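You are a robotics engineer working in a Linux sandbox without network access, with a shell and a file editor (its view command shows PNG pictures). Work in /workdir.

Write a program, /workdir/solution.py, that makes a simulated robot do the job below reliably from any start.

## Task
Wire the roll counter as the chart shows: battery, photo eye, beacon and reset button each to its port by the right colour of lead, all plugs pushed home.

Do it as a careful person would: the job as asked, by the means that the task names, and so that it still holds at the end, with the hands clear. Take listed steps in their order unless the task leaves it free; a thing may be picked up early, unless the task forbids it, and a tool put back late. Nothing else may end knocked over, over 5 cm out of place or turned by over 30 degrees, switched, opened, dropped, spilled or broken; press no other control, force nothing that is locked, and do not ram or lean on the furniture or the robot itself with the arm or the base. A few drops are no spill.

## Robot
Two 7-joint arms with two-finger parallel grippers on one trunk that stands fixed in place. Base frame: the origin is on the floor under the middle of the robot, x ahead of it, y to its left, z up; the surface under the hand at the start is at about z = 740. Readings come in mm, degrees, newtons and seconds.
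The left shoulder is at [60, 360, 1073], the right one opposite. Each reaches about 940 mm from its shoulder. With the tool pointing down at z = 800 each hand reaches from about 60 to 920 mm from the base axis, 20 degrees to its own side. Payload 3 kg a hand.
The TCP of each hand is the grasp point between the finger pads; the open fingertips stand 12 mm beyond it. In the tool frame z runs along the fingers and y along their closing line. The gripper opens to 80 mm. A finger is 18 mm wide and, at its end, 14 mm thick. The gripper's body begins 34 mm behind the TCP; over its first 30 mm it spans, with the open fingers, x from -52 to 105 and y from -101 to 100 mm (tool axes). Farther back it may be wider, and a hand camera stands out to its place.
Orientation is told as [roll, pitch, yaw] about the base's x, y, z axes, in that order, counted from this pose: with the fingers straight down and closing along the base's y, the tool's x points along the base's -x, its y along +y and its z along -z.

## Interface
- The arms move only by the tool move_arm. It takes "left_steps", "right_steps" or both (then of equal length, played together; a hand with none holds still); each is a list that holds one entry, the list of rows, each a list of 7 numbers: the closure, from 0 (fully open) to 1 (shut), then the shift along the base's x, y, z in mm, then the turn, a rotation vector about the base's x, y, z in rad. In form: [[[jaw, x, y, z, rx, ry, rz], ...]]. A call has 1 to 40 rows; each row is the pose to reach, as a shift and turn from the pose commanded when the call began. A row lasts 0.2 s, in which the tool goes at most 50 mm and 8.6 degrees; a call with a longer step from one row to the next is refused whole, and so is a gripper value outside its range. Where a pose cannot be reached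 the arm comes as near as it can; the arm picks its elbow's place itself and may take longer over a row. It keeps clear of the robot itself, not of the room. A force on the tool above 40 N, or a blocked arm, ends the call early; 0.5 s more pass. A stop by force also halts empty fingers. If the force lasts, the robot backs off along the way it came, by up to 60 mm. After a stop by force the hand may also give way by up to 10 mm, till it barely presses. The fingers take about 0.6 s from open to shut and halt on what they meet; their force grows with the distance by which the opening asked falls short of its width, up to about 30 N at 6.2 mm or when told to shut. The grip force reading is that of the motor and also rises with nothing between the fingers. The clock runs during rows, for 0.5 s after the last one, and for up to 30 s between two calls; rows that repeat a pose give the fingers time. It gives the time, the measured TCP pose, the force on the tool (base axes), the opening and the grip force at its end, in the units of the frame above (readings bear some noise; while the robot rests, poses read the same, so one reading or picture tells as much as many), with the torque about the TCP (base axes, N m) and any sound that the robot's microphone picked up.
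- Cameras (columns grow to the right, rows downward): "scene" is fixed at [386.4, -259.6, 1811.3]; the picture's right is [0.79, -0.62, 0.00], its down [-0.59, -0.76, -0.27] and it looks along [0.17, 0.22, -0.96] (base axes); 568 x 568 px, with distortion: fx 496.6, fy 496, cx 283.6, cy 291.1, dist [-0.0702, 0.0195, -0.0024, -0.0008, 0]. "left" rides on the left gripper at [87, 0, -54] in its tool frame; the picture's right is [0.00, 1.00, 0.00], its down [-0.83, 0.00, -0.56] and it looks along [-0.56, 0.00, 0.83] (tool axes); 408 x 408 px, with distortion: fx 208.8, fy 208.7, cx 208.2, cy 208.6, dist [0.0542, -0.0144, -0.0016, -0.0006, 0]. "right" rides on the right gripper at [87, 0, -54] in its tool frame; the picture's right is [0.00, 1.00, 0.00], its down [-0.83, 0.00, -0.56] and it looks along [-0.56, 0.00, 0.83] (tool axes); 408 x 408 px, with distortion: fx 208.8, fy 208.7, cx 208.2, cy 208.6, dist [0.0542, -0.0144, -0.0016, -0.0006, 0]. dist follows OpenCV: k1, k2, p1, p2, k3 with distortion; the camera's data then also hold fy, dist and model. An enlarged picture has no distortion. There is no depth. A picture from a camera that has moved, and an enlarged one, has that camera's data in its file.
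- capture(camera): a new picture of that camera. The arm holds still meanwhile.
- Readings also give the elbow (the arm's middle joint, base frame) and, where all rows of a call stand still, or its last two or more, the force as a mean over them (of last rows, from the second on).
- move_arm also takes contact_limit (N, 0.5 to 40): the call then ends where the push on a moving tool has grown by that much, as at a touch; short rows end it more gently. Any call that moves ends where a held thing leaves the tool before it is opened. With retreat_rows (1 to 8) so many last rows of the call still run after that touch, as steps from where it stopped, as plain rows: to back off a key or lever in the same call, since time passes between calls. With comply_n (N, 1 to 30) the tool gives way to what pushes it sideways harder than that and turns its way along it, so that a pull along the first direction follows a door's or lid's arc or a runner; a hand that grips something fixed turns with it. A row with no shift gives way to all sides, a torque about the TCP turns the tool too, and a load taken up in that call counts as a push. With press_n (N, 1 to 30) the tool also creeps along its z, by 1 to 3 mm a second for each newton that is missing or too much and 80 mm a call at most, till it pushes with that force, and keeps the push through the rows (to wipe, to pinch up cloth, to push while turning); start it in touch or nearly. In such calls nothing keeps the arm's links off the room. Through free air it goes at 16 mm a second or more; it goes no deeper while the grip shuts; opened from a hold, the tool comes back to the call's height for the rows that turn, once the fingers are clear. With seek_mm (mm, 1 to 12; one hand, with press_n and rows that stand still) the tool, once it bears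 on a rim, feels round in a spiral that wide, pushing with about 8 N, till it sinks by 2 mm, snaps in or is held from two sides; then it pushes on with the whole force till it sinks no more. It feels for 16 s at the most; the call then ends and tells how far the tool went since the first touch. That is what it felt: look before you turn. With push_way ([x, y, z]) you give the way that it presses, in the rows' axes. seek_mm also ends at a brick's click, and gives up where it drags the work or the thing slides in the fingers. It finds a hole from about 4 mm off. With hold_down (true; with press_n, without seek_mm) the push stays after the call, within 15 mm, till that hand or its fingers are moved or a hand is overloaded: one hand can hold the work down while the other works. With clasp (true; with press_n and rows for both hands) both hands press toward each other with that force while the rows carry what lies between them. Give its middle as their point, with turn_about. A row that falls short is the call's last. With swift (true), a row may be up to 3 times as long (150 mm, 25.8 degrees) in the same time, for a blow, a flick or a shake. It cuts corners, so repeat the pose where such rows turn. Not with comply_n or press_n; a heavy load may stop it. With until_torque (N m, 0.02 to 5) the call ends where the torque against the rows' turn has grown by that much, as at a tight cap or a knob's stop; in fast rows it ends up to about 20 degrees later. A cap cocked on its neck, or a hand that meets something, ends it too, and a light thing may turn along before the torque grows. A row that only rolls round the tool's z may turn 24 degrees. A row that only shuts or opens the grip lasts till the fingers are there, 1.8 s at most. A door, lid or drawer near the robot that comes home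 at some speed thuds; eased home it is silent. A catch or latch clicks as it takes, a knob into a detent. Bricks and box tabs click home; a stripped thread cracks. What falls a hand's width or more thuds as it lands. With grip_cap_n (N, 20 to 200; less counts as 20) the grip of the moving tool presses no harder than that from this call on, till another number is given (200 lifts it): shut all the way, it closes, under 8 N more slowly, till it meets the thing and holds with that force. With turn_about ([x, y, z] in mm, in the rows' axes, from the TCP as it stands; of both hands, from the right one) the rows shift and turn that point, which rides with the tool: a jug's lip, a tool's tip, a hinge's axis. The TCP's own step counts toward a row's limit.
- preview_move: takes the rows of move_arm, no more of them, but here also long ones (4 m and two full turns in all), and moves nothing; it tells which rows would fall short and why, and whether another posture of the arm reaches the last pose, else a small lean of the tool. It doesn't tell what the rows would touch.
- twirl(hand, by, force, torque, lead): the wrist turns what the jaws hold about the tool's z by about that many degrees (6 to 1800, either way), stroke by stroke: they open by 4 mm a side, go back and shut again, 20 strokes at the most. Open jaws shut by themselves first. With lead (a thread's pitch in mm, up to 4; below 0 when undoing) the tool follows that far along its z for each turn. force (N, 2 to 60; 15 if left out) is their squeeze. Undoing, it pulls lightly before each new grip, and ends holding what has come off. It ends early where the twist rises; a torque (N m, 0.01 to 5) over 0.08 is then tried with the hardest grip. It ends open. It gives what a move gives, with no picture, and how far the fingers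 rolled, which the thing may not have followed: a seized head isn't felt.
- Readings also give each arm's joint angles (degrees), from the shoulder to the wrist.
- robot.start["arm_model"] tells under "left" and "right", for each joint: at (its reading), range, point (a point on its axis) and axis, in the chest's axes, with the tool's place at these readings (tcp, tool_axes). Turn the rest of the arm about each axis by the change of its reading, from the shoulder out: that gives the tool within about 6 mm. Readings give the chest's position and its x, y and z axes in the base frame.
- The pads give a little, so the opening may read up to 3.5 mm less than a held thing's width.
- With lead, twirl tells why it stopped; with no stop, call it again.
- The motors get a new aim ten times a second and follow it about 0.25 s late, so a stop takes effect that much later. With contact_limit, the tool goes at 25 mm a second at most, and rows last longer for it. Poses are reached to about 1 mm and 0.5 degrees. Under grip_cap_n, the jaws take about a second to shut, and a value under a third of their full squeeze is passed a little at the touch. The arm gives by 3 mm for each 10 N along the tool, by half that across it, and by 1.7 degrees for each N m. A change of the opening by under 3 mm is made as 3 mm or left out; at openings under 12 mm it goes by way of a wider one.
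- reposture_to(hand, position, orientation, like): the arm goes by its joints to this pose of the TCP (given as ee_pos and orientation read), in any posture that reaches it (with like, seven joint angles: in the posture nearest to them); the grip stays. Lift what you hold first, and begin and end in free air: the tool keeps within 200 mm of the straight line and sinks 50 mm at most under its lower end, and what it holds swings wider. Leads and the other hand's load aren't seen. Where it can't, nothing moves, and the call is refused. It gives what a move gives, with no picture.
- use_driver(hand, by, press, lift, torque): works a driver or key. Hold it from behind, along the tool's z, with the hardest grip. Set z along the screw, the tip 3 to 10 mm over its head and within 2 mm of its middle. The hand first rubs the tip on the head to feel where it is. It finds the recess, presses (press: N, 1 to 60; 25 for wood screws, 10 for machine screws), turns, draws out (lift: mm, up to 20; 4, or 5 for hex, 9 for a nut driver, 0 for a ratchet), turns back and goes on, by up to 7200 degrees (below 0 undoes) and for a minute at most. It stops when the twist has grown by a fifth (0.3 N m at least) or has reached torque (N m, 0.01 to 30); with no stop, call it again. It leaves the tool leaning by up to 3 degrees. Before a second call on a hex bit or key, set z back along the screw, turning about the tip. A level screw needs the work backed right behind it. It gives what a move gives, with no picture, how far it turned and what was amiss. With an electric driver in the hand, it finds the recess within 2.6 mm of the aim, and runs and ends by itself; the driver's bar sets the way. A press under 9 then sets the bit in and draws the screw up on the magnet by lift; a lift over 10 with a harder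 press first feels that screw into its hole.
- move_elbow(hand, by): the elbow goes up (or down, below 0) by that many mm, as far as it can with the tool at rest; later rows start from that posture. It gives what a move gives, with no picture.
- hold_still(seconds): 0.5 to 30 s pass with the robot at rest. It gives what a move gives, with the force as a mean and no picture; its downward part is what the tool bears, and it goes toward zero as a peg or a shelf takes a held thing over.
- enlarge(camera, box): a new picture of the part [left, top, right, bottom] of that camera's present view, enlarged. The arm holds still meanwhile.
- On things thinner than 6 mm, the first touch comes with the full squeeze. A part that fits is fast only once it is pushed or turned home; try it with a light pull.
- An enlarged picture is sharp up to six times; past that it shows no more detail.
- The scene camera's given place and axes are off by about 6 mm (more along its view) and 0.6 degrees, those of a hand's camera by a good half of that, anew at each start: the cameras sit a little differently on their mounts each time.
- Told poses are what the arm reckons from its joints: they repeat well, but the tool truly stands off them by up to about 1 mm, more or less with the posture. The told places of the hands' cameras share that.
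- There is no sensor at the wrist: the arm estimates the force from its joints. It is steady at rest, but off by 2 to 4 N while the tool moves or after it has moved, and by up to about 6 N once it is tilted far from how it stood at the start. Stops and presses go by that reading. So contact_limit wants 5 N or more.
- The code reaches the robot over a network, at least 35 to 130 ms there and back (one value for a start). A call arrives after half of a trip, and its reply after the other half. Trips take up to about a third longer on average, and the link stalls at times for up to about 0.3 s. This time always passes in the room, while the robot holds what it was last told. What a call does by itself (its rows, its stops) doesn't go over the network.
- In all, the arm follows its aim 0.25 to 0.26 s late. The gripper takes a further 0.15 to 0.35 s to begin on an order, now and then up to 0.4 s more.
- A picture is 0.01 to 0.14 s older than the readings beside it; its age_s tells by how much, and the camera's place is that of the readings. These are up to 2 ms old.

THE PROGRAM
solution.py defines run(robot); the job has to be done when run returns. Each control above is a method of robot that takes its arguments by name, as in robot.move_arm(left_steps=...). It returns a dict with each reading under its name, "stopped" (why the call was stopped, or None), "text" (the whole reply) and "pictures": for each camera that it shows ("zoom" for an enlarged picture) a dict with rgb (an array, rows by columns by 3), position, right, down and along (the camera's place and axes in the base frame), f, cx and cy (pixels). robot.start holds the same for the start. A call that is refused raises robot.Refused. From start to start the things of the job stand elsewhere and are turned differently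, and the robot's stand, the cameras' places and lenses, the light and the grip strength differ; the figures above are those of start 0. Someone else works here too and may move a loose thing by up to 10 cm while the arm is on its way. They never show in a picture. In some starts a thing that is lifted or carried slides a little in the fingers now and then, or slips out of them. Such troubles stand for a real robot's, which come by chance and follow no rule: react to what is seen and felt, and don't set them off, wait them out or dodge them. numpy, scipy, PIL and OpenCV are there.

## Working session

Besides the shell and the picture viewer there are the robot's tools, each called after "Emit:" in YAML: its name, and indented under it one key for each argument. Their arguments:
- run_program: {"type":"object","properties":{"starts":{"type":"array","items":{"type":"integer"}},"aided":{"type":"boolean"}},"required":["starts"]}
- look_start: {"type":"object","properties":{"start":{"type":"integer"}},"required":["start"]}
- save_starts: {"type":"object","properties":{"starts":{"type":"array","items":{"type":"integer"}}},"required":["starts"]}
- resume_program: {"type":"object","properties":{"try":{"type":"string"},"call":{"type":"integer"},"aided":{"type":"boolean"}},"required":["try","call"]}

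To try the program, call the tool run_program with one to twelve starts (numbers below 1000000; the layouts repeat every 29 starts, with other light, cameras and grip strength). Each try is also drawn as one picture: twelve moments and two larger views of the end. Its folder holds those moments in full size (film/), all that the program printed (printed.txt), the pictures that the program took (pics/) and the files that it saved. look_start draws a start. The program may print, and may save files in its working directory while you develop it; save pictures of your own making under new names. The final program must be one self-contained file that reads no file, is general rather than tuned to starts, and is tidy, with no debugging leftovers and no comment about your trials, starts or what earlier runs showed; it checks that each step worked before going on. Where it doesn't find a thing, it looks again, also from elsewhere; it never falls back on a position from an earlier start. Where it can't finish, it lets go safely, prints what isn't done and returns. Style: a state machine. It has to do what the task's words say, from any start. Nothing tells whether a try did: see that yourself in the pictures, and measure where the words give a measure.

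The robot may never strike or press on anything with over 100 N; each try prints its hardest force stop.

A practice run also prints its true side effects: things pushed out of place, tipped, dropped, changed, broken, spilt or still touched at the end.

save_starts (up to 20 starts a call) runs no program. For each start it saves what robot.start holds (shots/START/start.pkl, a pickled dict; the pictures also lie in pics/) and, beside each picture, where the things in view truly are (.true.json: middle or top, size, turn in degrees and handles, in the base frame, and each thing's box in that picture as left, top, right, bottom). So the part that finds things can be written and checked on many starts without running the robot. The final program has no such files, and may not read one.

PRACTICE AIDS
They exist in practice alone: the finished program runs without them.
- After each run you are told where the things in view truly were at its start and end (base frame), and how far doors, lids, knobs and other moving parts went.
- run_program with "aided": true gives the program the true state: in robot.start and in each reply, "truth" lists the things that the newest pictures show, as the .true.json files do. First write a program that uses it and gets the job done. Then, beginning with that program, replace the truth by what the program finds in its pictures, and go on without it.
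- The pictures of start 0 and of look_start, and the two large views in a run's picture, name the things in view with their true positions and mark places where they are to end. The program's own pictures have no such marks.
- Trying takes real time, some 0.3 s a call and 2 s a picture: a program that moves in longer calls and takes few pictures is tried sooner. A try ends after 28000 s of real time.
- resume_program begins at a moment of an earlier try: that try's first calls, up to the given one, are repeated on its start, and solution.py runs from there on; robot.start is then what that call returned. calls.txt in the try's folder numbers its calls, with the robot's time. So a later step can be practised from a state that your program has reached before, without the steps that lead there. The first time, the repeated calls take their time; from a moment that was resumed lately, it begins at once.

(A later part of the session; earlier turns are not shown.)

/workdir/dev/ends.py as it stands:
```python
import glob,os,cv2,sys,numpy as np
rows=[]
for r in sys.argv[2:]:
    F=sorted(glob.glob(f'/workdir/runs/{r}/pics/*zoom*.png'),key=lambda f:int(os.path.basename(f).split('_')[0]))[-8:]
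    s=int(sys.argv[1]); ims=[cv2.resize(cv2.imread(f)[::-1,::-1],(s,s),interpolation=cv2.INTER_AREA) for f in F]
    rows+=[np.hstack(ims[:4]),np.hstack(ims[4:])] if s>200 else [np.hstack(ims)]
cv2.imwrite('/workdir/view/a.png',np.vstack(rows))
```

View /workdir/view/a.png

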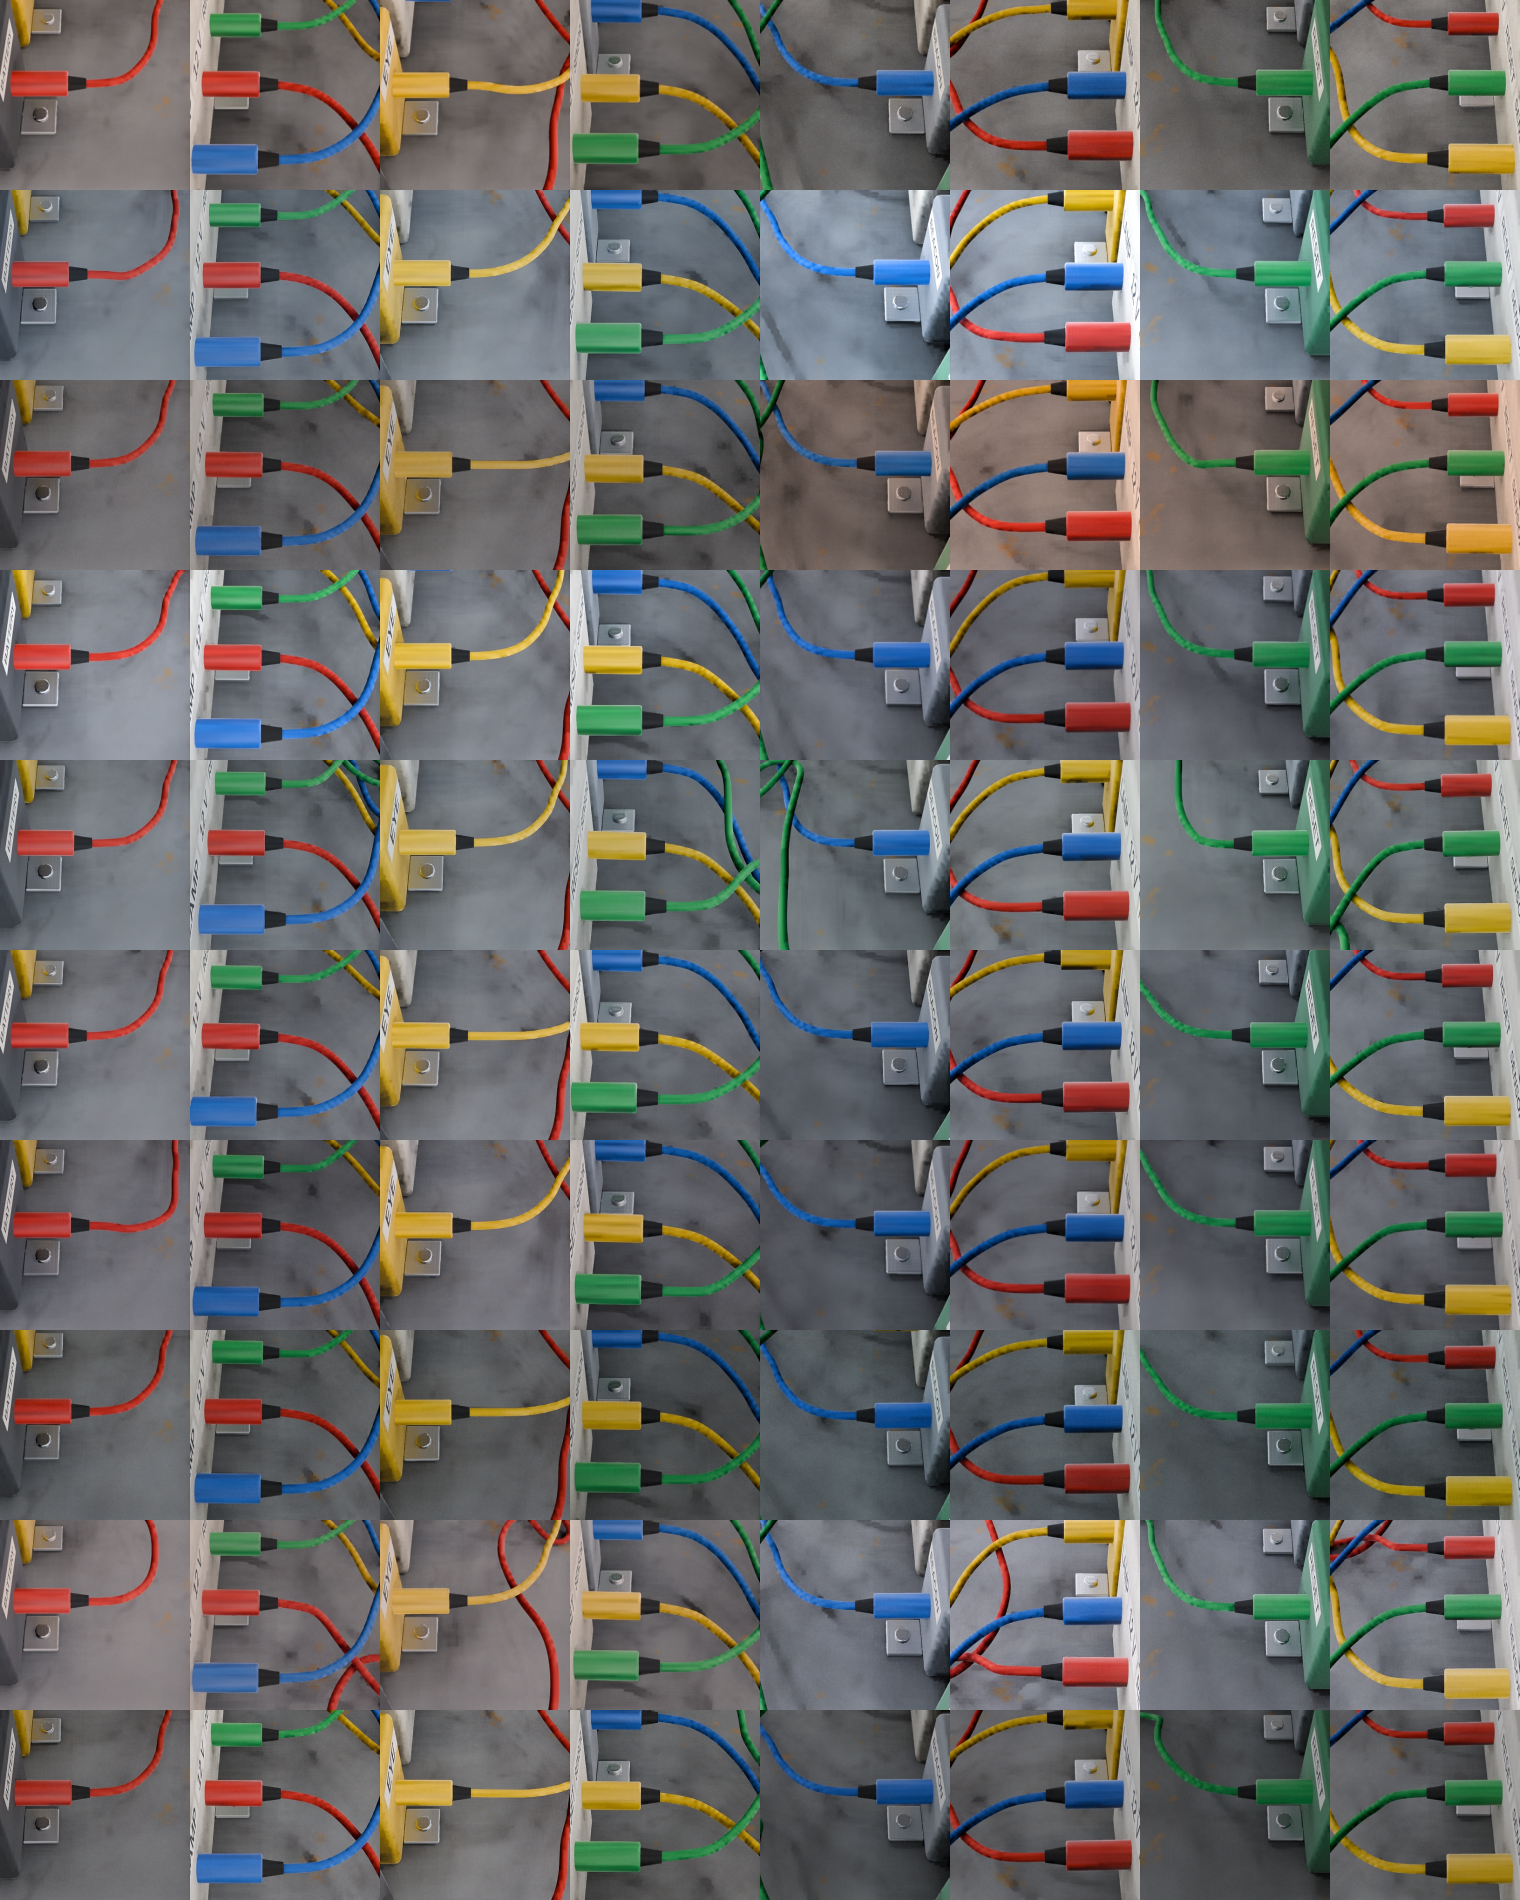

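Emit:
run_program:
  starts: [331777,584957,747110,832690,203079,749544,458029,174687,163153,917044]

```text
start 331777: the program ran to its end; ended at 352 s after 267 calls; force stops 0; side effects: none; picture: runs/049_start331777/film.png
truly, at the start (base frame, mm): blue lead middle [798.0, -304.0, 743.0]; blue plug middle [907.0, -260.0, 747.0], turned -79.0 degrees; blue plug middle [916.0, -303.0, 747.0], turned -79.0 degrees; red lead middle [744.0, 446.0, 743.0]; red plug middle [855.0, 479.0, 747.0], turned -84.0 degrees; red plug middle [859.0, 435.0, 747.0], turned -84.0 degrees; green lead middle [601.0, -237.0, 743.0]; green plug middle [722.0, -202.0, 747.0], turned -84.0 degrees; green plug middle [727.0, -245.0, 747.0], turned -84.0 degrees; yellow lead middle [579.0, 551.0, 743.0]; yellow plug middle [697.0, 562.0, 747.0], turned -95.0 degrees; yellow plug middle [693.0, 519.0, 747.0], turned -95.0 degrees
truly, at the end (base frame, mm): blue lead middle [612.0, 63.0, 768.0]; blue plug middle [697.0, -43.0, 780.0], turned -90.0 degrees; blue plug middle [697.0, 168.0, 780.0], turned -90.0 degrees; red lead middle [614.0, 220.0, 765.0]; red plug middle [695.0, 123.0, 780.0], turned -90.0 degrees; red plug middle [695.0, 325.0, 780.0], turned -90.0 degrees; green lead middle [609.0, -23.0, 768.0]; green plug middle [705.0, -125.0, 780.0], turned -90.0 degrees; green plug middle [705.0, 78.0, 780.0], turned -90.0 degrees; yellow lead middle [600.0, 147.0, 767.0]; yellow plug middle [697.0, 33.0, 780.0], turned -90.0 degrees; yellow plug middle [697.0, 243.0, 780.0], turned -90.0 degrees

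start 584957: the program ran to its end; ended at 369 s after 294 calls; force stops 0; side effects: none; picture: runs/049_start584957/film.png
truly, at the start (base frame, mm): blue lead middle [744.0, -500.0, 743.0]; blue plug middle [861.0, -501.0, 747.0], turned -100.0 degrees; blue plug middle [855.0, -543.0, 747.0], turned -102.0 degrees; red lead middle [563.0, 275.0, 743.0]; red plug middle [667.0, 231.0, 747.0], turned -121.0 degrees; red plug middle [648.0, 194.0, 747.0], turned -125.0 degrees; green lead middle [713.0, -401.0, 743.0]; green plug middle [848.0, -414.0, 747.0], turned -100.0 degrees; green plug middle [819.0, -445.0, 747.0], turned -100.0 degrees; yellow lead middle [606.0, 343.0, 743.0]; yellow plug middle [725.0, 332.0, 747.0], turned -103.0 degrees; yellow plug middle [712.0, 299.0, 747.0], turned -105.0 degrees
truly, at the end (base frame, mm): blue lead middle [612.0, -137.0, 768.0]; blue plug middle [697.0, -243.0, 780.0], turned -90.0 degrees; blue plug middle [697.0, -33.0, 780.0], turned -90.0 degrees; red lead middle [615.0, 19.0, 765.0]; red plug middle [695.0, -77.0, 780.0], turned -90.0 degrees; red plug middle [695.0, 125.0, 780.0], turned -90.0 degrees; green lead middle [612.0, -223.0, 767.0]; green plug middle [705.0, -325.0, 780.0], turned -90.0 degrees; green plug middle [705.0, -123.0, 780.0], turned -90.0 degrees; yellow lead middle [601.0, -53.0, 768.0]; yellow plug middle [697.0, -167.0, 780.0], turned -91.0 degrees; yellow plug middle [697.0, 43.0, 780.0], turned -90.0 degrees

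start 747110: the program ran to its end; ended at 361 s after 275 calls; force stops 0; side effects: none; picture: runs/049_start747110/film.png
truly, at the start (base frame, mm): blue lead middle [743.0, -487.0, 743.0]; blue plug middle [848.0, -432.0, 747.0], turned -73.0 degrees; blue plug middle [861.0, -474.0, 747.0], turned -73.0 degrees; red lead middle [545.0, 249.0, 743.0]; red plug middle [655.0, 286.0, 747.0], turned -82.0 degrees; red plug middle [661.0, 243.0, 747.0], turned -82.0 degrees; green lead middle [720.0, -327.0, 743.0]; green plug middle [843.0, -312.0, 747.0], turned -119.0 degrees; green plug middle [822.0, -350.0, 747.0], turned -119.0 degrees; yellow lead middle [804.0, 368.0, 743.0]; yellow plug middle [919.0, 340.0, 747.0], turned -114.0 degrees; yellow plug middle [901.0, 300.0, 747.0], turned -114.0 degrees
truly, at the end (base frame, mm): blue lead middle [610.0, -87.0, 769.0]; blue plug middle [697.0, -193.0, 780.0], turned -90.0 degrees; red lead middle [615.0, 70.0, 765.0]; red plug middle [695.0, -27.0, 780.0], turned -90.0 degrees; red plug middle [695.0, 175.0, 780.0], turned -90.0 degrees; green lead middle [619.0, -178.0, 766.0]; green plug middle [705.0, -275.0, 780.0], turned -90.0 degrees; green plug middle [705.0, -72.0, 780.0], turned -90.0 degrees; yellow lead middle [601.0, -2.0, 768.0]; yellow plug middle [697.0, -117.0, 780.0], turned -91.0 degrees; yellow plug middle [697.0, 93.0, 780.0], turned -90.0 degrees

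start 832690: the program ran to its end; ended at 445 s after 334 calls; force stops 0; side effects: none; picture: runs/049_start832690/film.png
truly, at the start (base frame, mm): blue lead middle [621.0, -462.0, 743.0]; blue plug middle [710.0, -384.0, 747.0], turned -59.0 degrees; blue plug middle [732.0, -421.0, 747.0], turned -59.0 degrees; red lead middle [619.0, 425.0, 743.0]; red plug middle [731.0, 395.0, 747.0], turned -116.0 degrees; red plug middle [711.0, 356.0, 747.0], turned -116.0 degrees; green lead middle [778.0, -226.0, 743.0]; green plug middle [904.0, -214.0, 747.0], turned -116.0 degrees; green plug middle [885.0, -253.0, 747.0], turned -116.0 degrees; yellow lead middle [757.0, 356.0, 747.0]; yellow plug middle [874.0, 365.0, 747.0], turned -97.0 degrees; yellow plug middle [868.0, 322.0, 747.0], turned -97.0 degrees
truly, at the end (base frame, mm): blue lead middle [610.0, 13.0, 769.0]; blue plug middle [697.0, -93.0, 780.0], turned -90.0 degrees; blue plug middle [697.0, 117.0, 780.0], turned -90.0 degrees; red lead middle [614.0, 170.0, 764.0]; red plug middle [695.0, 73.0, 780.0], turned -90.0 degrees; red plug middle [695.0, 275.0, 780.0], turned -90.0 degrees; green lead middle [614.0, -70.0, 766.0]; green plug middle [705.0, -175.0, 780.0], turned -90.0 degrees; green plug middle [705.0, 28.0, 780.0], turned -90.0 degrees; yellow lead middle [601.0, 99.0, 768.0]; yellow plug middle [697.0, -17.0, 780.0], turned -90.0 degrees; yellow plug middle [697.0, 193.0, 780.0], turned -90.0 degrees

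start 203079: the program ran to its end; ended at 404 s after 304 calls; force stops 0; side effects: none; picture: runs/049_start203079/film.png
truly, at the start (base frame, mm): blue lead middle [796.0, -353.0, 743.0]; blue plug middle [900.0, -305.0, 747.0], turned -113.0 degrees; blue plug middle [883.0, -346.0, 747.0], turned -113.0 degrees; red lead middle [796.0, 331.0, 743.0]; red plug middle [911.0, 326.0, 747.0], turned -103.0 degrees; red plug middle [902.0, 284.0, 747.0], turned -103.0 degrees; green lead middle [616.0, -353.0, 743.0]; green plug middle [737.0, -315.0, 747.0], turned -83.0 degrees; green plug middle [742.0, -359.0, 747.0], turned -83.0 degrees; yellow lead middle [627.0, 368.0, 743.0]; yellow plug middle [714.0, 449.0, 747.0], turned -58.0 degrees; yellow plug middle [737.0, 411.0, 747.0], turned -58.0 degrees
truly, at the end (base frame, mm): blue lead middle [617.0, -35.0, 768.0]; blue plug middle [697.0, -143.0, 780.0], turned -90.0 degrees; blue plug middle [697.0, 68.0, 780.0], turned -90.0 degrees; red lead middle [614.0, 123.0, 761.0]; red plug middle [695.0, 23.0, 780.0], turned -91.0 degrees; red plug middle [695.0, 225.0, 780.0], turned -89.0 degrees; green lead middle [607.0, -124.0, 769.0]; green plug middle [705.0, -225.0, 780.0], turned -90.0 degrees; green plug middle [705.0, -22.0, 780.0], turned -90.0 degrees; yellow lead middle [611.0, 39.0, 767.0]; yellow plug middle [697.0, -67.0, 780.0], turned -91.0 degrees; yellow plug middle [697.0, 143.0, 780.0], turned -90.0 degrees

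start 749544: the program ran to its end; ended at 381 s after 283 calls; force stops 0; side effects: none; picture: runs/049_start749544/film.png
truly, at the start (base frame, mm): blue lead middle [754.0, -509.0, 743.0]; blue plug middle [845.0, -433.0, 747.0], turned -61.0 degrees; blue plug middle [866.0, -471.0, 747.0], turned -61.0 degrees; red lead middle [646.0, 302.0, 743.0]; red plug middle [752.0, 349.0, 747.0], turned -77.0 degrees; red plug middle [762.0, 307.0, 747.0], turned -77.0 degrees; green lead middle [605.0, -272.0, 743.0]; green plug middle [724.0, -315.0, 747.0], turned -120.0 degrees; green plug middle [702.0, -353.0, 747.0], turned -120.0 degrees; yellow lead middle [761.0, 374.0, 743.0]; yellow plug middle [840.0, 359.0, 747.0], turned -66.0 degrees; yellow plug middle [857.0, 319.0, 747.0], turned -66.0 degrees
truly, at the end (base frame, mm): blue lead middle [610.0, -37.0, 768.0]; blue plug middle [697.0, -143.0, 780.0], turned -90.0 degrees; blue plug middle [697.0, 68.0, 780.0], turned -90.0 degrees; red lead middle [613.0, 123.0, 762.0]; red plug middle [695.0, 23.0, 780.0], turned -90.0 degrees; red plug middle [695.0, 225.0, 780.0], turned -90.0 degrees; green lead middle [612.0, -122.0, 765.0]; green plug middle [705.0, -225.0, 780.0], turned -90.0 degrees; green plug middle [705.0, -22.0, 780.0], turned -90.0 degrees; yellow lead middle [620.0, 38.0, 767.0]; yellow plug middle [697.0, -67.0, 780.0], turned -90.0 degrees; yellow plug middle [697.0, 143.0, 780.0], turned -89.0 degrees

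start 458029: the program ran to its end; ended at 387 s after 297 calls; force stops 0; side effects: none; picture: runs/049_start458029/film.png
truly, at the start (base frame, mm): blue lead middle [813.0, -393.0, 744.0]; blue plug middle [905.0, -324.0, 747.0], turned -57.0 degrees; blue plug middle [929.0, -361.0, 747.0], turned -57.0 degrees; red lead middle [570.0, 351.0, 743.0]; red plug middle [686.0, 340.0, 747.0], turned -106.0 degrees; red plug middle [674.0, 298.0, 747.0], turned -106.0 degrees; green lead middle [698.0, -361.0, 743.0]; green plug middle [822.0, -336.0, 747.0], turned -89.0 degrees; green plug middle [822.0, -380.0, 747.0], turned -89.0 degrees; yellow lead middle [628.0, 443.0, 743.0]; yellow plug middle [746.0, 455.0, 747.0], turned -95.0 degrees; yellow plug middle [742.0, 412.0, 747.0], turned -95.0 degrees
truly, at the end (base frame, mm): blue lead middle [613.0, -38.0, 768.0]; blue plug middle [697.0, -143.0, 780.0], turned -90.0 degrees; blue plug middle [697.0, 68.0, 780.0], turned -90.0 degrees; red lead middle [614.0, 120.0, 765.0]; red plug middle [695.0, 23.0, 780.0], turned -90.0 degrees; red plug middle [695.0, 225.0, 780.0], turned -90.0 degrees; green lead middle [613.0, -121.0, 765.0]; green plug middle [705.0, -225.0, 780.0], turned -90.0 degrees; green plug middle [705.0, -22.0, 780.0], turned -90.0 degrees; yellow lead middle [601.0, 48.0, 767.0]; yellow plug middle [697.0, -67.0, 780.0], turned -90.0 degrees; yellow plug middle [697.0, 143.0, 780.0], turned -90.0 degrees

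start 174687: the program ran to its end; ended at 362 s after 281 calls; force stops 0; side effects: none; picture: runs/049_start174687/film.png
truly, at the start (base frame, mm): blue lead middle [830.0, -425.0, 743.0]; blue plug middle [913.0, -341.0, 747.0], turned -56.0 degrees; blue plug middle [938.0, -378.0, 747.0], turned -56.0 degrees; red lead middle [552.0, 326.0, 743.0]; red plug middle [665.0, 301.0, 747.0], turned -113.0 degrees; red plug middle [648.0, 261.0, 747.0], turned -113.0 degrees; green lead middle [695.0, -381.0, 743.0]; green plug middle [813.0, -335.0, 747.0], turned -79.0 degrees; green plug middle [821.0, -379.0, 747.0], turned -79.0 degrees; yellow lead middle [710.0, 406.0, 743.0]; yellow plug middle [827.0, 423.0, 747.0], turned -92.0 degrees; yellow plug middle [825.0, 379.0, 747.0], turned -92.0 degrees
truly, at the end (base frame, mm): blue lead middle [612.0, -36.0, 767.0]; blue plug middle [697.0, -143.0, 780.0], turned -90.0 degrees; blue plug middle [697.0, 67.0, 780.0], turned -90.0 degrees; red lead middle [615.0, 120.0, 765.0]; red plug middle [695.0, 23.0, 780.0], turned -90.0 degrees; red plug middle [695.0, 225.0, 780.0], turned -90.0 degrees; green lead middle [612.0, -122.0, 765.0]; green plug middle [705.0, -225.0, 780.0], turned -90.0 degrees; green plug middle [705.0, -22.0, 780.0], turned -90.0 degrees; yellow lead middle [601.0, 47.0, 767.0]; yellow plug middle [697.0, -67.0, 780.0], turned -90.0 degrees; yellow plug middle [697.0, 143.0, 780.0], turned -90.0 degrees

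start 163153: the program ran to its end; ended at 368 s after 270 calls; force stops 0; side effects: none; picture: runs/049_start163153/film.png
truly, at the start (base frame, mm): blue lead middle [622.0, -494.0, 743.0]; blue plug middle [739.0, -476.0, 747.0], turned -92.0 degrees; blue plug middle [737.0, -520.0, 747.0], turned -92.0 degrees; red lead middle [572.0, 238.0, 743.0]; red plug middle [673.0, 295.0, 747.0], turned -71.0 degrees; red plug middle [687.0, 253.0, 747.0], turned -71.0 degrees; green lead middle [806.0, -314.0, 743.0]; green plug middle [925.0, -284.0, 747.0], turned -116.0 degrees; green plug middle [905.0, -324.0, 747.0], turned -116.0 degrees; yellow lead middle [623.0, 452.0, 743.0]; yellow plug middle [733.0, 410.0, 747.0], turned -121.0 degrees; yellow plug middle [710.0, 373.0, 747.0], turned -121.0 degrees
truly, at the end (base frame, mm): blue lead middle [610.0, -87.0, 769.0]; blue plug middle [697.0, -193.0, 780.0], turned -90.0 degrees; blue plug middle [697.0, 18.0, 780.0], turned -90.0 degrees; red lead middle [615.0, 70.0, 765.0]; red plug middle [695.0, -27.0, 780.0], turned -90.0 degrees; red plug middle [695.0, 175.0, 780.0], turned -90.0 degrees; green lead middle [616.0, -167.0, 765.0]; green plug middle [705.0, -275.0, 780.0], turned -90.0 degrees; green plug middle [705.0, -72.0, 780.0], turned -90.0 degrees; yellow lead middle [601.0, -2.0, 768.0]; yellow plug middle [697.0, -117.0, 780.0], turned -90.0 degrees; yellow plug middle [697.0, 93.0, 780.0], turned -90.0 degrees

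start 917044: the program ran to its end; ended at 463 s after 347 calls; force stops 0; side effects: none; picture: runs/049_start917044/film.png
truly, at the start (base frame, mm): blue lead middle [782.0, -412.0, 743.0]; blue plug middle [891.0, -367.0, 747.0], turned -78.0 degrees; blue plug middle [900.0, -410.0, 747.0], turned -78.0 degrees; red lead middle [831.0, 287.0, 744.0]; red plug middle [917.0, 342.0, 747.0], turned -69.0 degrees; red plug middle [932.0, 302.0, 747.0], turned -69.0 degrees; green lead middle [690.0, -301.0, 743.0]; green plug middle [815.0, -281.0, 747.0], turned -91.0 degrees; green plug middle [814.0, -325.0, 747.0], turned -91.0 degrees; yellow lead middle [737.0, 440.0, 743.0]; yellow plug middle [823.0, 521.0, 747.0], turned -57.0 degrees; yellow plug middle [846.0, 484.0, 747.0], turned -57.0 degrees
truly, at the end (base frame, mm): blue lead middle [614.0, 13.0, 766.0]; blue plug middle [697.0, -93.0, 780.0], turned -90.0 degrees; blue plug middle [697.0, 118.0, 780.0], turned -90.0 degrees; red lead middle [601.0, 174.0, 757.0]; red plug middle [695.0, 275.0, 780.0], turned -90.0 degrees; red plug middle [695.0, 73.0, 780.0], turned -90.0 degrees; green lead middle [608.0, -74.0, 770.0]; green plug middle [705.0, -175.0, 780.0], turned -90.0 degrees; green plug middle [705.0, 28.0, 780.0], turned -90.0 degrees; yellow lead middle [611.0, 90.0, 767.0]; yellow plug middle [697.0, -17.0, 780.0], turned -90.0 degrees; yellow plug middle [697.0, 193.0, 780.0], turned -89.0 degrees
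```

```bash
cd /workdir; for d in runs/049_*; do echo "== $d"; cat $d/printed.txt; done; python3 dev/ends.py 190 049_start331777 049_start584957 049_start747110 049_start832690 049_start203079 049_start749544 049_start458029 049_start174687 049_start163153 049_start917044
```

```text
== runs/049_start163153
== runs/049_start174687
== runs/049_start203079
== runs/049_start331777
== runs/049_start458029
== runs/049_start584957
== runs/049_start747110
== runs/049_start749544
== runs/049_start832690
== runs/049_start917044
```

View /workdir/view/a.png

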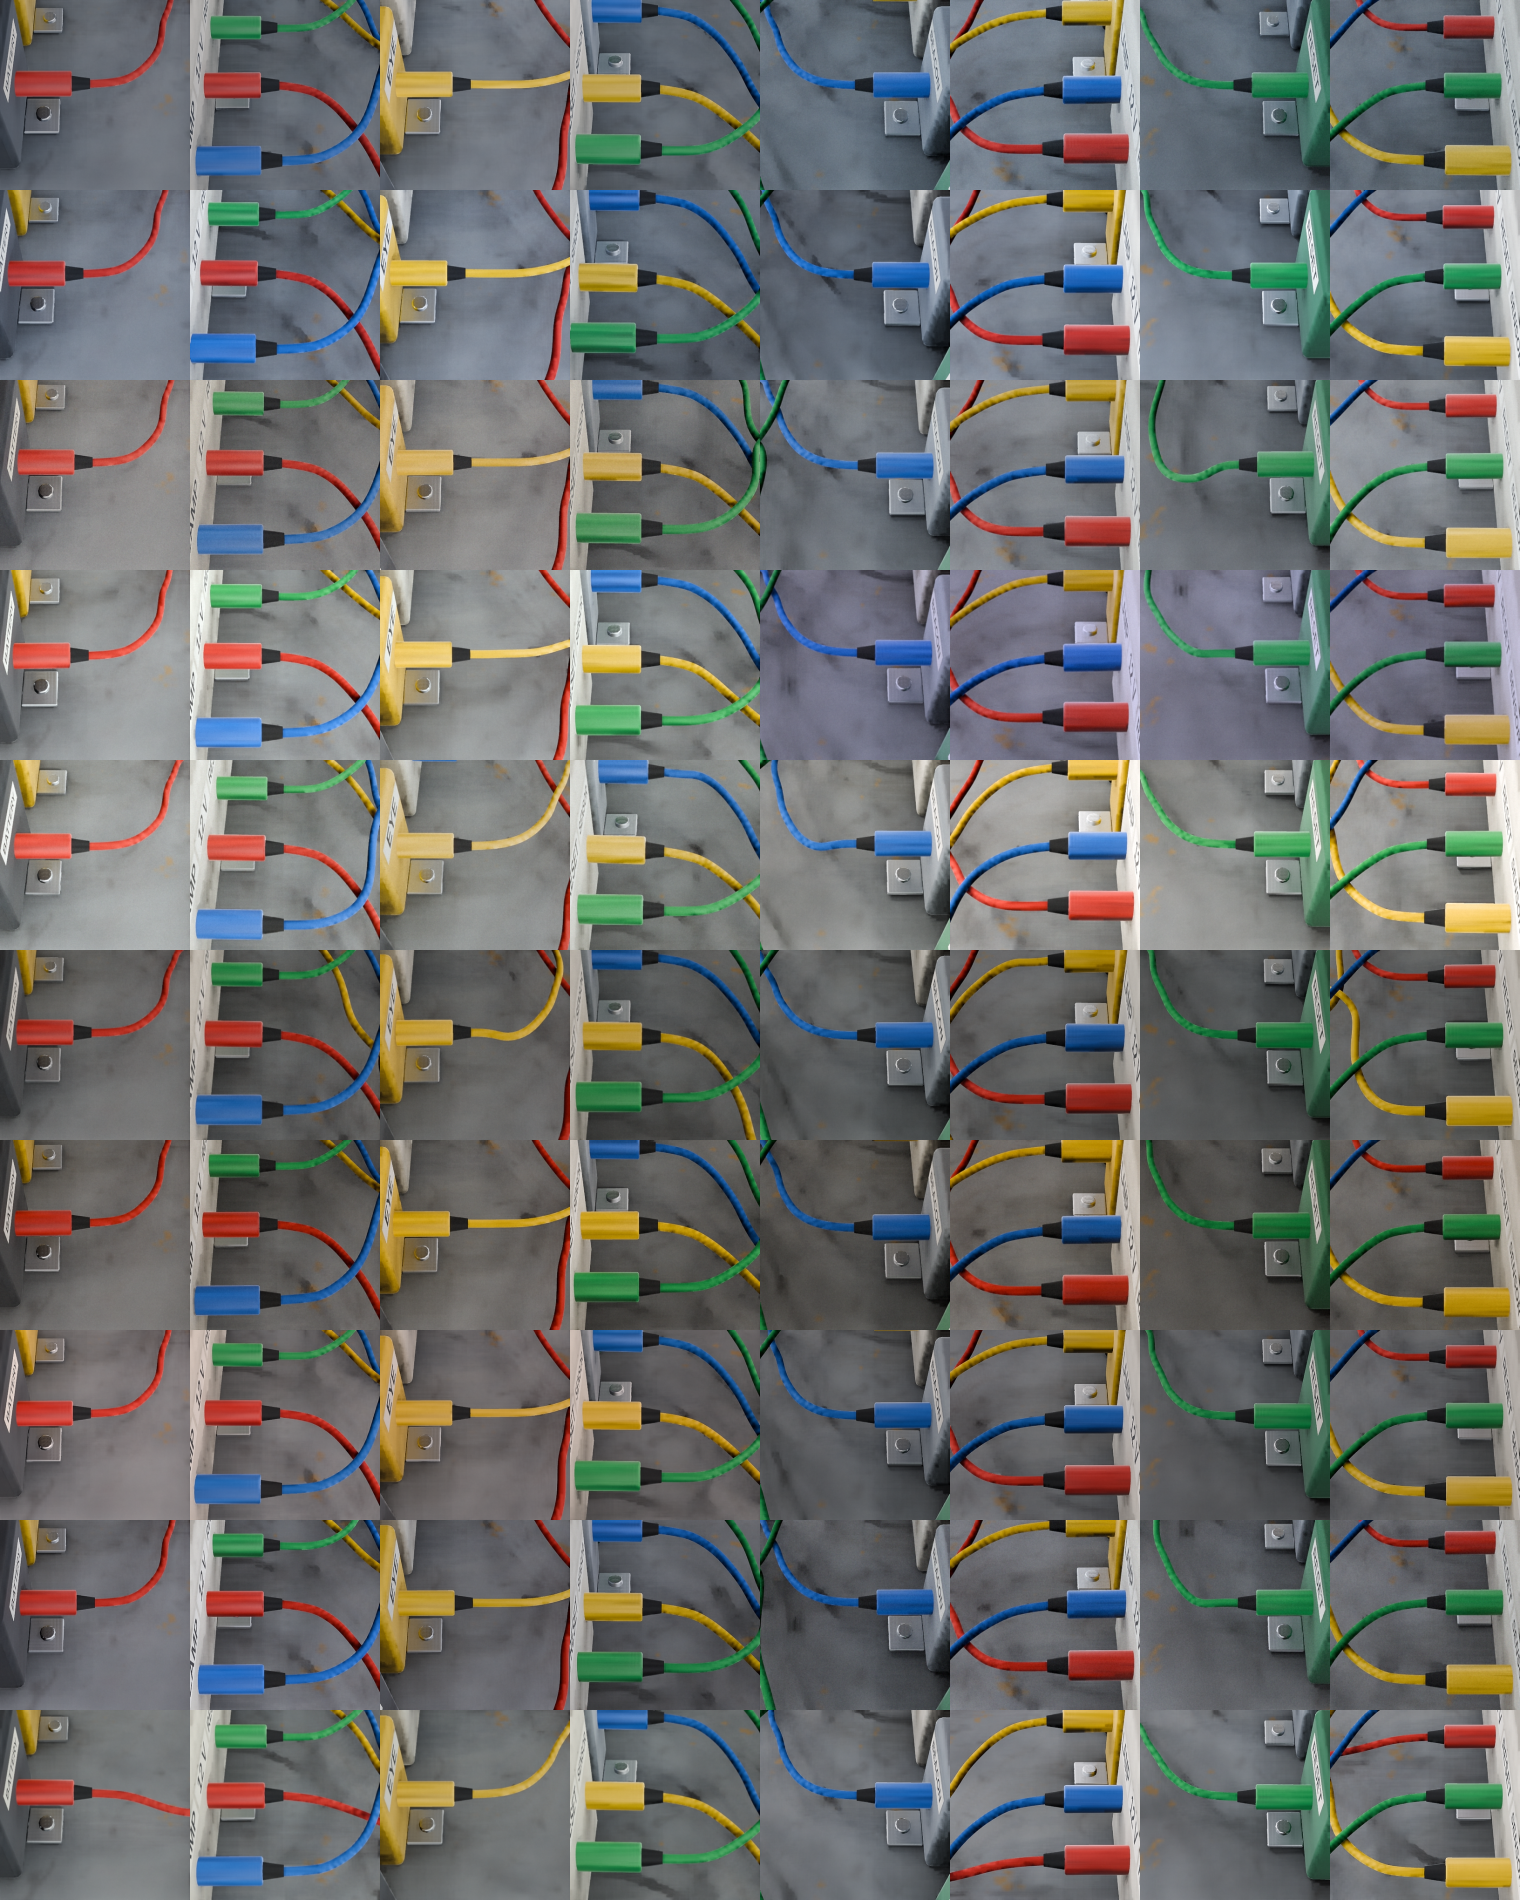

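Emit:
run_program:
  starts: [537451,495705,228650,60349,982892,680536,599883,834606,335778]

```text
start 537451: the program ran to its end; ended at 379 s after 287 calls; force stops 0; side effects: none; picture: runs/050_start537451/film.png
truly, at the start (base frame, mm): blue lead middle [799.0, -233.0, 743.0]; blue plug middle [918.0, -211.0, 747.0], turned -101.0 degrees; blue plug middle [910.0, -254.0, 747.0], turned -101.0 degrees; red lead middle [605.0, 388.0, 743.0]; red plug middle [717.0, 419.0, 747.0], turned -85.0 degrees; red plug middle [720.0, 375.0, 747.0], turned -85.0 degrees; green lead middle [541.0, -263.0, 743.0]; green plug middle [666.0, -246.0, 747.0], turned -92.0 degrees; green plug middle [664.0, -289.0, 747.0], turned -92.0 degrees; yellow lead middle [724.0, 457.0, 743.0]; yellow plug middle [841.0, 465.0, 747.0], turned -95.0 degrees; yellow plug middle [837.0, 421.0, 747.0], turned -95.0 degrees
truly, at the end (base frame, mm): blue lead middle [613.0, 15.0, 767.0]; blue plug middle [697.0, -93.0, 780.0], turned -91.0 degrees; blue plug middle [697.0, 117.0, 780.0], turned -90.0 degrees; red lead middle [614.0, 173.0, 761.0]; red plug middle [695.0, 73.0, 780.0], turned -90.0 degrees; red plug middle [695.0, 275.0, 780.0], turned -90.0 degrees; green lead middle [613.0, -72.0, 765.0]; green plug middle [705.0, -175.0, 780.0], turned -90.0 degrees; green plug middle [705.0, 28.0, 780.0], turned -90.0 degrees; yellow lead middle [612.0, 89.0, 765.0]; yellow plug middle [697.0, -17.0, 780.0], turned -90.0 degrees; yellow plug middle [697.0, 193.0, 780.0], turned -89.0 degrees

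start 495705: the program ran to its end; ended at 367 s after 282 calls; force stops 0; side effects: none; picture: runs/050_start495705/film.png
truly, at the start (base frame, mm): blue lead middle [703.0, -533.0, 743.0]; blue plug middle [821.0, -525.0, 747.0], turned -98.0 degrees; blue plug middle [815.0, -568.0, 747.0], turned -98.0 degrees; red lead middle [566.0, 297.0, 743.0]; red plug middle [675.0, 258.0, 747.0], turned -121.0 degrees; red plug middle [653.0, 220.0, 747.0], turned -121.0 degrees; green lead middle [691.0, -444.0, 743.0]; green plug middle [806.0, -395.0, 747.0], turned -76.0 degrees; green plug middle [817.0, -438.0, 747.0], turned -77.0 degrees; yellow lead middle [685.0, 380.0, 743.0]; yellow plug middle [803.0, 376.0, 747.0], turned -102.0 degrees; yellow plug middle [793.0, 333.0, 747.0], turned -102.0 degrees
truly, at the end (base frame, mm): blue lead middle [610.0, -137.0, 769.0]; blue plug middle [697.0, -243.0, 780.0], turned -90.0 degrees; blue plug middle [697.0, -32.0, 780.0], turned -90.0 degrees; red lead middle [615.0, 20.0, 765.0]; red plug middle [695.0, -77.0, 780.0], turned -90.0 degrees; red plug middle [695.0, 125.0, 780.0], turned -90.0 degrees; green lead middle [607.0, -225.0, 770.0]; green plug middle [705.0, -325.0, 780.0], turned -90.0 degrees; green plug middle [705.0, -122.0, 780.0], turned -90.0 degrees; yellow lead middle [601.0, -52.0, 768.0]; yellow plug middle [697.0, -167.0, 780.0], turned -91.0 degrees; yellow plug middle [697.0, 43.0, 780.0], turned -90.0 degrees

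start 228650: the program ran to its end; ended at 398 s after 309 calls; force stops 0; side effects: none; picture: runs/050_start228650/film.png
truly, at the start (base frame, mm): blue lead middle [616.0, -457.0, 743.0]; blue plug middle [728.0, -494.0, 747.0], turned -119.0 degrees; blue plug middle [707.0, -532.0, 747.0], turned -119.0 degrees; red lead middle [596.0, 190.0, 743.0]; red plug middle [693.0, 254.0, 747.0], turned -68.0 degrees; red plug middle [710.0, 213.0, 747.0], turned -68.0 degrees; green lead middle [783.0, -447.0, 743.0]; green plug middle [885.0, -380.0, 747.0], turned -67.0 degrees; green plug middle [902.0, -421.0, 747.0], turned -67.0 degrees; yellow lead middle [761.0, 264.0, 743.0]; yellow plug middle [868.0, 224.0, 747.0], turned -115.0 degrees; yellow plug middle [850.0, 184.0, 747.0], turned -115.0 degrees
truly, at the end (base frame, mm): blue lead middle [612.0, -137.0, 767.0]; blue plug middle [697.0, -243.0, 780.0], turned -90.0 degrees; blue plug middle [697.0, -32.0, 780.0], turned -90.0 degrees; red lead middle [623.0, 19.0, 763.0]; red plug middle [695.0, -77.0, 780.0], turned -90.0 degrees; red plug middle [695.0, 125.0, 780.0], turned -90.0 degrees; green lead middle [608.0, -230.0, 774.0]; green plug middle [705.0, -325.0, 780.0], turned -90.0 degrees; green plug middle [705.0, -122.0, 780.0], turned -90.0 degrees; yellow lead middle [600.0, -48.0, 766.0]; yellow plug middle [697.0, -167.0, 780.0], turned -91.0 degrees; yellow plug middle [697.0, 43.0, 780.0], turned -90.0 degrees

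start 60349: the program ran to its end; ended at 369 s after 281 calls; force stops 0; side effects: none; picture: runs/050_start60349/film.png
truly, at the start (base frame, mm): blue lead middle [622.0, -419.0, 743.0]; blue plug middle [739.0, -404.0, 747.0], turned -94.0 degrees; blue plug middle [736.0, -448.0, 747.0], turned -94.0 degrees; red lead middle [738.0, 289.0, 744.0]; red plug middle [848.0, 299.0, 747.0], turned -85.0 degrees; red plug middle [852.0, 255.0, 747.0], turned -85.0 degrees; green lead middle [719.0, -290.0, 743.0]; green plug middle [845.0, -308.0, 747.0], turned -112.0 degrees; green plug middle [828.0, -349.0, 747.0], turned -112.0 degrees; yellow lead middle [775.0, 331.0, 743.0]; yellow plug middle [876.0, 392.0, 747.0], turned -69.0 degrees; yellow plug middle [891.0, 351.0, 747.0], turned -69.0 degrees
truly, at the end (base frame, mm): blue lead middle [611.0, -37.0, 767.0]; blue plug middle [697.0, -143.0, 780.0], turned -90.0 degrees; blue plug middle [697.0, 67.0, 780.0], turned -90.0 degrees; red lead middle [615.0, 123.0, 761.0]; red plug middle [695.0, 23.0, 780.0], turned -90.0 degrees; red plug middle [695.0, 225.0, 780.0], turned -89.0 degrees; green lead middle [613.0, -121.0, 764.0]; green plug middle [705.0, -225.0, 780.0], turned -90.0 degrees; green plug middle [705.0, -23.0, 780.0], turned -90.0 degrees; yellow lead middle [614.0, 38.0, 764.0]; yellow plug middle [697.0, -67.0, 780.0], turned -90.0 degrees; yellow plug middle [697.0, 143.0, 780.0], turned -89.0 degrees

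start 982892: the program ran to its end; ended at 619 s after 412 calls; force stops 0; side effects: none; picture: runs/050_start982892/film.png
truly, at the start (base frame, mm): blue lead middle [629.0, -430.0, 743.0]; blue plug middle [745.0, -412.0, 747.0], turned -92.0 degrees; blue plug middle [744.0, -456.0, 747.0], turned -92.0 degrees; red lead middle [771.0, 275.0, 743.0]; red plug middle [865.0, 292.0, 747.0], turned -62.0 degrees; red plug middle [886.0, 254.0, 747.0], turned -62.0 degrees; green lead middle [754.0, -287.0, 743.0]; green plug middle [881.0, -304.0, 747.0], turned -125.0 degrees; green plug middle [856.0, -340.0, 747.0], turned -125.0 degrees; yellow lead middle [701.0, 388.0, 743.0]; yellow plug middle [786.0, 471.0, 747.0], turned -56.0 degrees; yellow plug middle [810.0, 434.0, 747.0], turned -56.0 degrees
truly, at the end (base frame, mm): blue lead middle [613.0, -37.0, 766.0]; blue plug middle [697.0, -143.0, 780.0], turned -90.0 degrees; blue plug middle [697.0, 68.0, 780.0], turned -90.0 degrees; red lead middle [618.0, 121.0, 763.0]; red plug middle [695.0, 23.0, 780.0], turned -90.0 degrees; red plug middle [695.0, 225.0, 780.0], turned -90.0 degrees; green lead middle [613.0, -118.0, 766.0]; green plug middle [705.0, -225.0, 780.0], turned -90.0 degrees; green plug middle [705.0, -22.0, 780.0], turned -90.0 degrees; yellow lead middle [612.0, 39.0, 765.0]; yellow plug middle [697.0, -67.0, 780.0], turned -90.0 degrees; yellow plug middle [697.0, 143.0, 780.0], turned -89.0 degrees

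start 680536: the program ran to its end; ended at 386 s after 285 calls; force stops 0; side effects: none; picture: runs/050_start680536/film.png
truly, at the start (base frame, mm): blue lead middle [534.0, -443.0, 742.0]; blue plug middle [650.0, -421.0, 747.0], turned -90.0 degrees; blue plug middle [650.0, -465.0, 747.0], turned -90.0 degrees; red lead middle [546.0, 300.0, 743.0]; red plug middle [660.0, 280.0, 747.0], turned -110.0 degrees; red plug middle [644.0, 239.0, 747.0], turned -110.0 degrees; green lead middle [773.0, -428.0, 743.0]; green plug middle [855.0, -333.0, 747.0], turned -52.0 degrees; green plug middle [883.0, -368.0, 747.0], turned -52.0 degrees; yellow lead middle [686.0, 323.0, 743.0]; yellow plug middle [803.0, 330.0, 747.0], turned -97.0 degrees; yellow plug middle [798.0, 286.0, 747.0], turned -97.0 degrees
truly, at the end (base frame, mm): blue lead middle [613.0, -37.0, 767.0]; blue plug middle [697.0, -143.0, 780.0], turned -90.0 degrees; blue plug middle [697.0, 67.0, 780.0], turned -90.0 degrees; red lead middle [621.0, 119.0, 763.0]; red plug middle [695.0, 23.0, 780.0], turned -90.0 degrees; red plug middle [695.0, 225.0, 780.0], turned -89.0 degrees; green lead middle [610.0, -123.0, 767.0]; green plug middle [705.0, -225.0, 780.0], turned -90.0 degrees; green plug middle [705.0, -22.0, 780.0], turned -90.0 degrees; yellow lead middle [600.0, 53.0, 765.0]; yellow plug middle [697.0, -67.0, 780.0], turned -90.0 degrees; yellow plug middle [697.0, 143.0, 780.0], turned -90.0 degrees

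start 599883: the program ran to its end; ended at 558 s after 392 calls; force stops 0; side effects: none; picture: runs/050_start599883/film.png
truly, at the start (base frame, mm): blue lead middle [651.0, -547.0, 743.0]; blue plug middle [768.0, -527.0, 747.0], turned -91.0 degrees; blue plug middle [767.0, -570.0, 747.0], turned -91.0 degrees; red lead middle [670.0, 227.0, 743.0]; red plug middle [785.0, 237.0, 747.0], turned -96.0 degrees; red plug middle [781.0, 193.0, 747.0], turned -96.0 degrees; green lead middle [779.0, -367.0, 743.0]; green plug middle [883.0, -312.0, 747.0], turned -113.0 degrees; green plug middle [865.0, -353.0, 747.0], turned -113.0 degrees; yellow lead middle [792.0, 267.0, 743.0]; yellow plug middle [866.0, 233.0, 747.0], turned -79.0 degrees; yellow plug middle [874.0, 189.0, 747.0], turned -79.0 degrees
truly, at the end (base frame, mm): blue lead middle [616.0, -135.0, 767.0]; blue plug middle [697.0, -243.0, 780.0], turned -90.0 degrees; blue plug middle [697.0, -32.0, 780.0], turned -90.0 degrees; red lead middle [613.0, 24.0, 762.0]; red plug middle [695.0, -77.0, 780.0], turned -90.0 degrees; red plug middle [695.0, 125.0, 780.0], turned -89.0 degrees; green lead middle [620.0, -225.0, 766.0]; green plug middle [705.0, -325.0, 780.0], turned -90.0 degrees; green plug middle [705.0, -122.0, 780.0], turned -90.0 degrees; yellow lead middle [628.0, -70.0, 766.0]; yellow plug middle [697.0, -167.0, 780.0], turned -90.0 degrees; yellow plug middle [696.0, 43.0, 780.0], turned -89.0 degrees

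start 834606: the program ran to its end; ended at 391 s after 303 calls; force stops 0; side effects: none; picture: runs/050_start834606/film.png
truly, at the start (base frame, mm): blue lead middle [770.0, -466.0, 744.0]; blue plug middle [889.0, -449.0, 747.0], turned -93.0 degrees; blue plug middle [882.0, -492.0, 747.0], turned -91.0 degrees; red lead middle [593.0, 277.0, 743.0]; red plug middle [703.0, 241.0, 747.0], turned -119.0 degrees; red plug middle [682.0, 203.0, 747.0], turned -119.0 degrees; green lead middle [749.0, -427.0, 744.0]; green plug middle [860.0, -365.0, 747.0], turned -70.0 degrees; green plug middle [873.0, -407.0, 747.0], turned -71.0 degrees; yellow lead middle [802.0, 222.0, 743.0]; yellow plug middle [884.0, 304.0, 747.0], turned -54.0 degrees; yellow plug middle [910.0, 269.0, 747.0], turned -54.0 degrees
truly, at the end (base frame, mm): blue lead middle [608.0, -138.0, 770.0]; blue plug middle [697.0, -243.0, 780.0], turned -90.0 degrees; blue plug middle [697.0, -33.0, 780.0], turned -90.0 degrees; red lead middle [614.0, 20.0, 763.0]; red plug middle [694.0, -78.0, 779.0], turned -90.0 degrees; red plug middle [695.0, 125.0, 780.0], turned -90.0 degrees; green lead middle [611.0, -225.0, 771.0]; green plug middle [705.0, -122.0, 780.0], turned 90.0 degrees; green plug middle [705.0, -325.0, 780.0], turned 90.0 degrees; yellow lead middle [600.0, -52.0, 769.0]; yellow plug middle [697.0, -167.0, 780.0], turned -91.0 degrees; yellow plug middle [697.0, 43.0, 780.0], turned -90.0 degrees

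start 335778: the program ran to its end; ended at 525 s after 369 calls; force stops 0; side effects: none; picture: runs/050_start335778/film.png
truly, at the start (base frame, mm): blue lead middle [591.0, -362.0, 743.0]; blue plug middle [703.0, -325.0, 747.0], turned -83.0 degrees; blue plug middle [709.0, -369.0, 747.0], turned -83.0 degrees; red lead middle [720.0, 389.0, 743.0]; red plug middle [834.0, 410.0, 747.0], turned -89.0 degrees; red plug middle [833.0, 366.0, 747.0], turned -90.0 degrees; green lead middle [697.0, -287.0, 743.0]; green plug middle [805.0, -229.0, 747.0], turned -65.0 degrees; green plug middle [824.0, -269.0, 747.0], turned -65.0 degrees; yellow lead middle [680.0, 408.0, 745.0]; yellow plug middle [759.0, 499.0, 747.0], turned -51.0 degrees; yellow plug middle [785.0, 458.0, 747.0], turned -52.0 degrees
truly, at the end (base frame, mm): blue lead middle [610.0, 13.0, 770.0]; blue plug middle [697.0, -93.0, 780.0], turned -90.0 degrees; blue plug middle [697.0, 118.0, 780.0], turned -90.0 degrees; red lead middle [594.0, 170.0, 761.0]; red plug middle [695.0, 73.0, 780.0], turned 89.0 degrees; red plug middle [695.0, 275.0, 780.0], turned 90.0 degrees; green lead middle [611.0, -74.0, 769.0]; green plug middle [705.0, -175.0, 780.0], turned -90.0 degrees; green plug middle [705.0, 28.0, 780.0], turned -90.0 degrees; yellow lead middle [608.0, 91.0, 772.0]; yellow plug middle [697.0, -17.0, 780.0], turned -90.0 degrees; yellow plug middle [697.0, 193.0, 780.0], turned -90.0 degrees
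```

```bash
cd /workdir; md5sum solution.py dev/final_047.py; for d in runs/050_*; do echo "== $d"; cat $d/printed.txt; done; python3 dev/ends.py 190 050_start537451 050_start495705 050_start228650 050_start60349 050_start982892 050_start680536 050_start599883 050_start834606 050_start335778
```

```text
28fa4f05c1d65439a5a88aa0f3cd1828  solution.py
28fa4f05c1d65439a5a88aa0f3cd1828  dev/final_047.py
== runs/050_start228650
== runs/050_start335778
== runs/050_start495705
== runs/050_start537451
== runs/050_start599883
== runs/050_start60349
== runs/050_start680536
== runs/050_start834606
== runs/050_start982892
```

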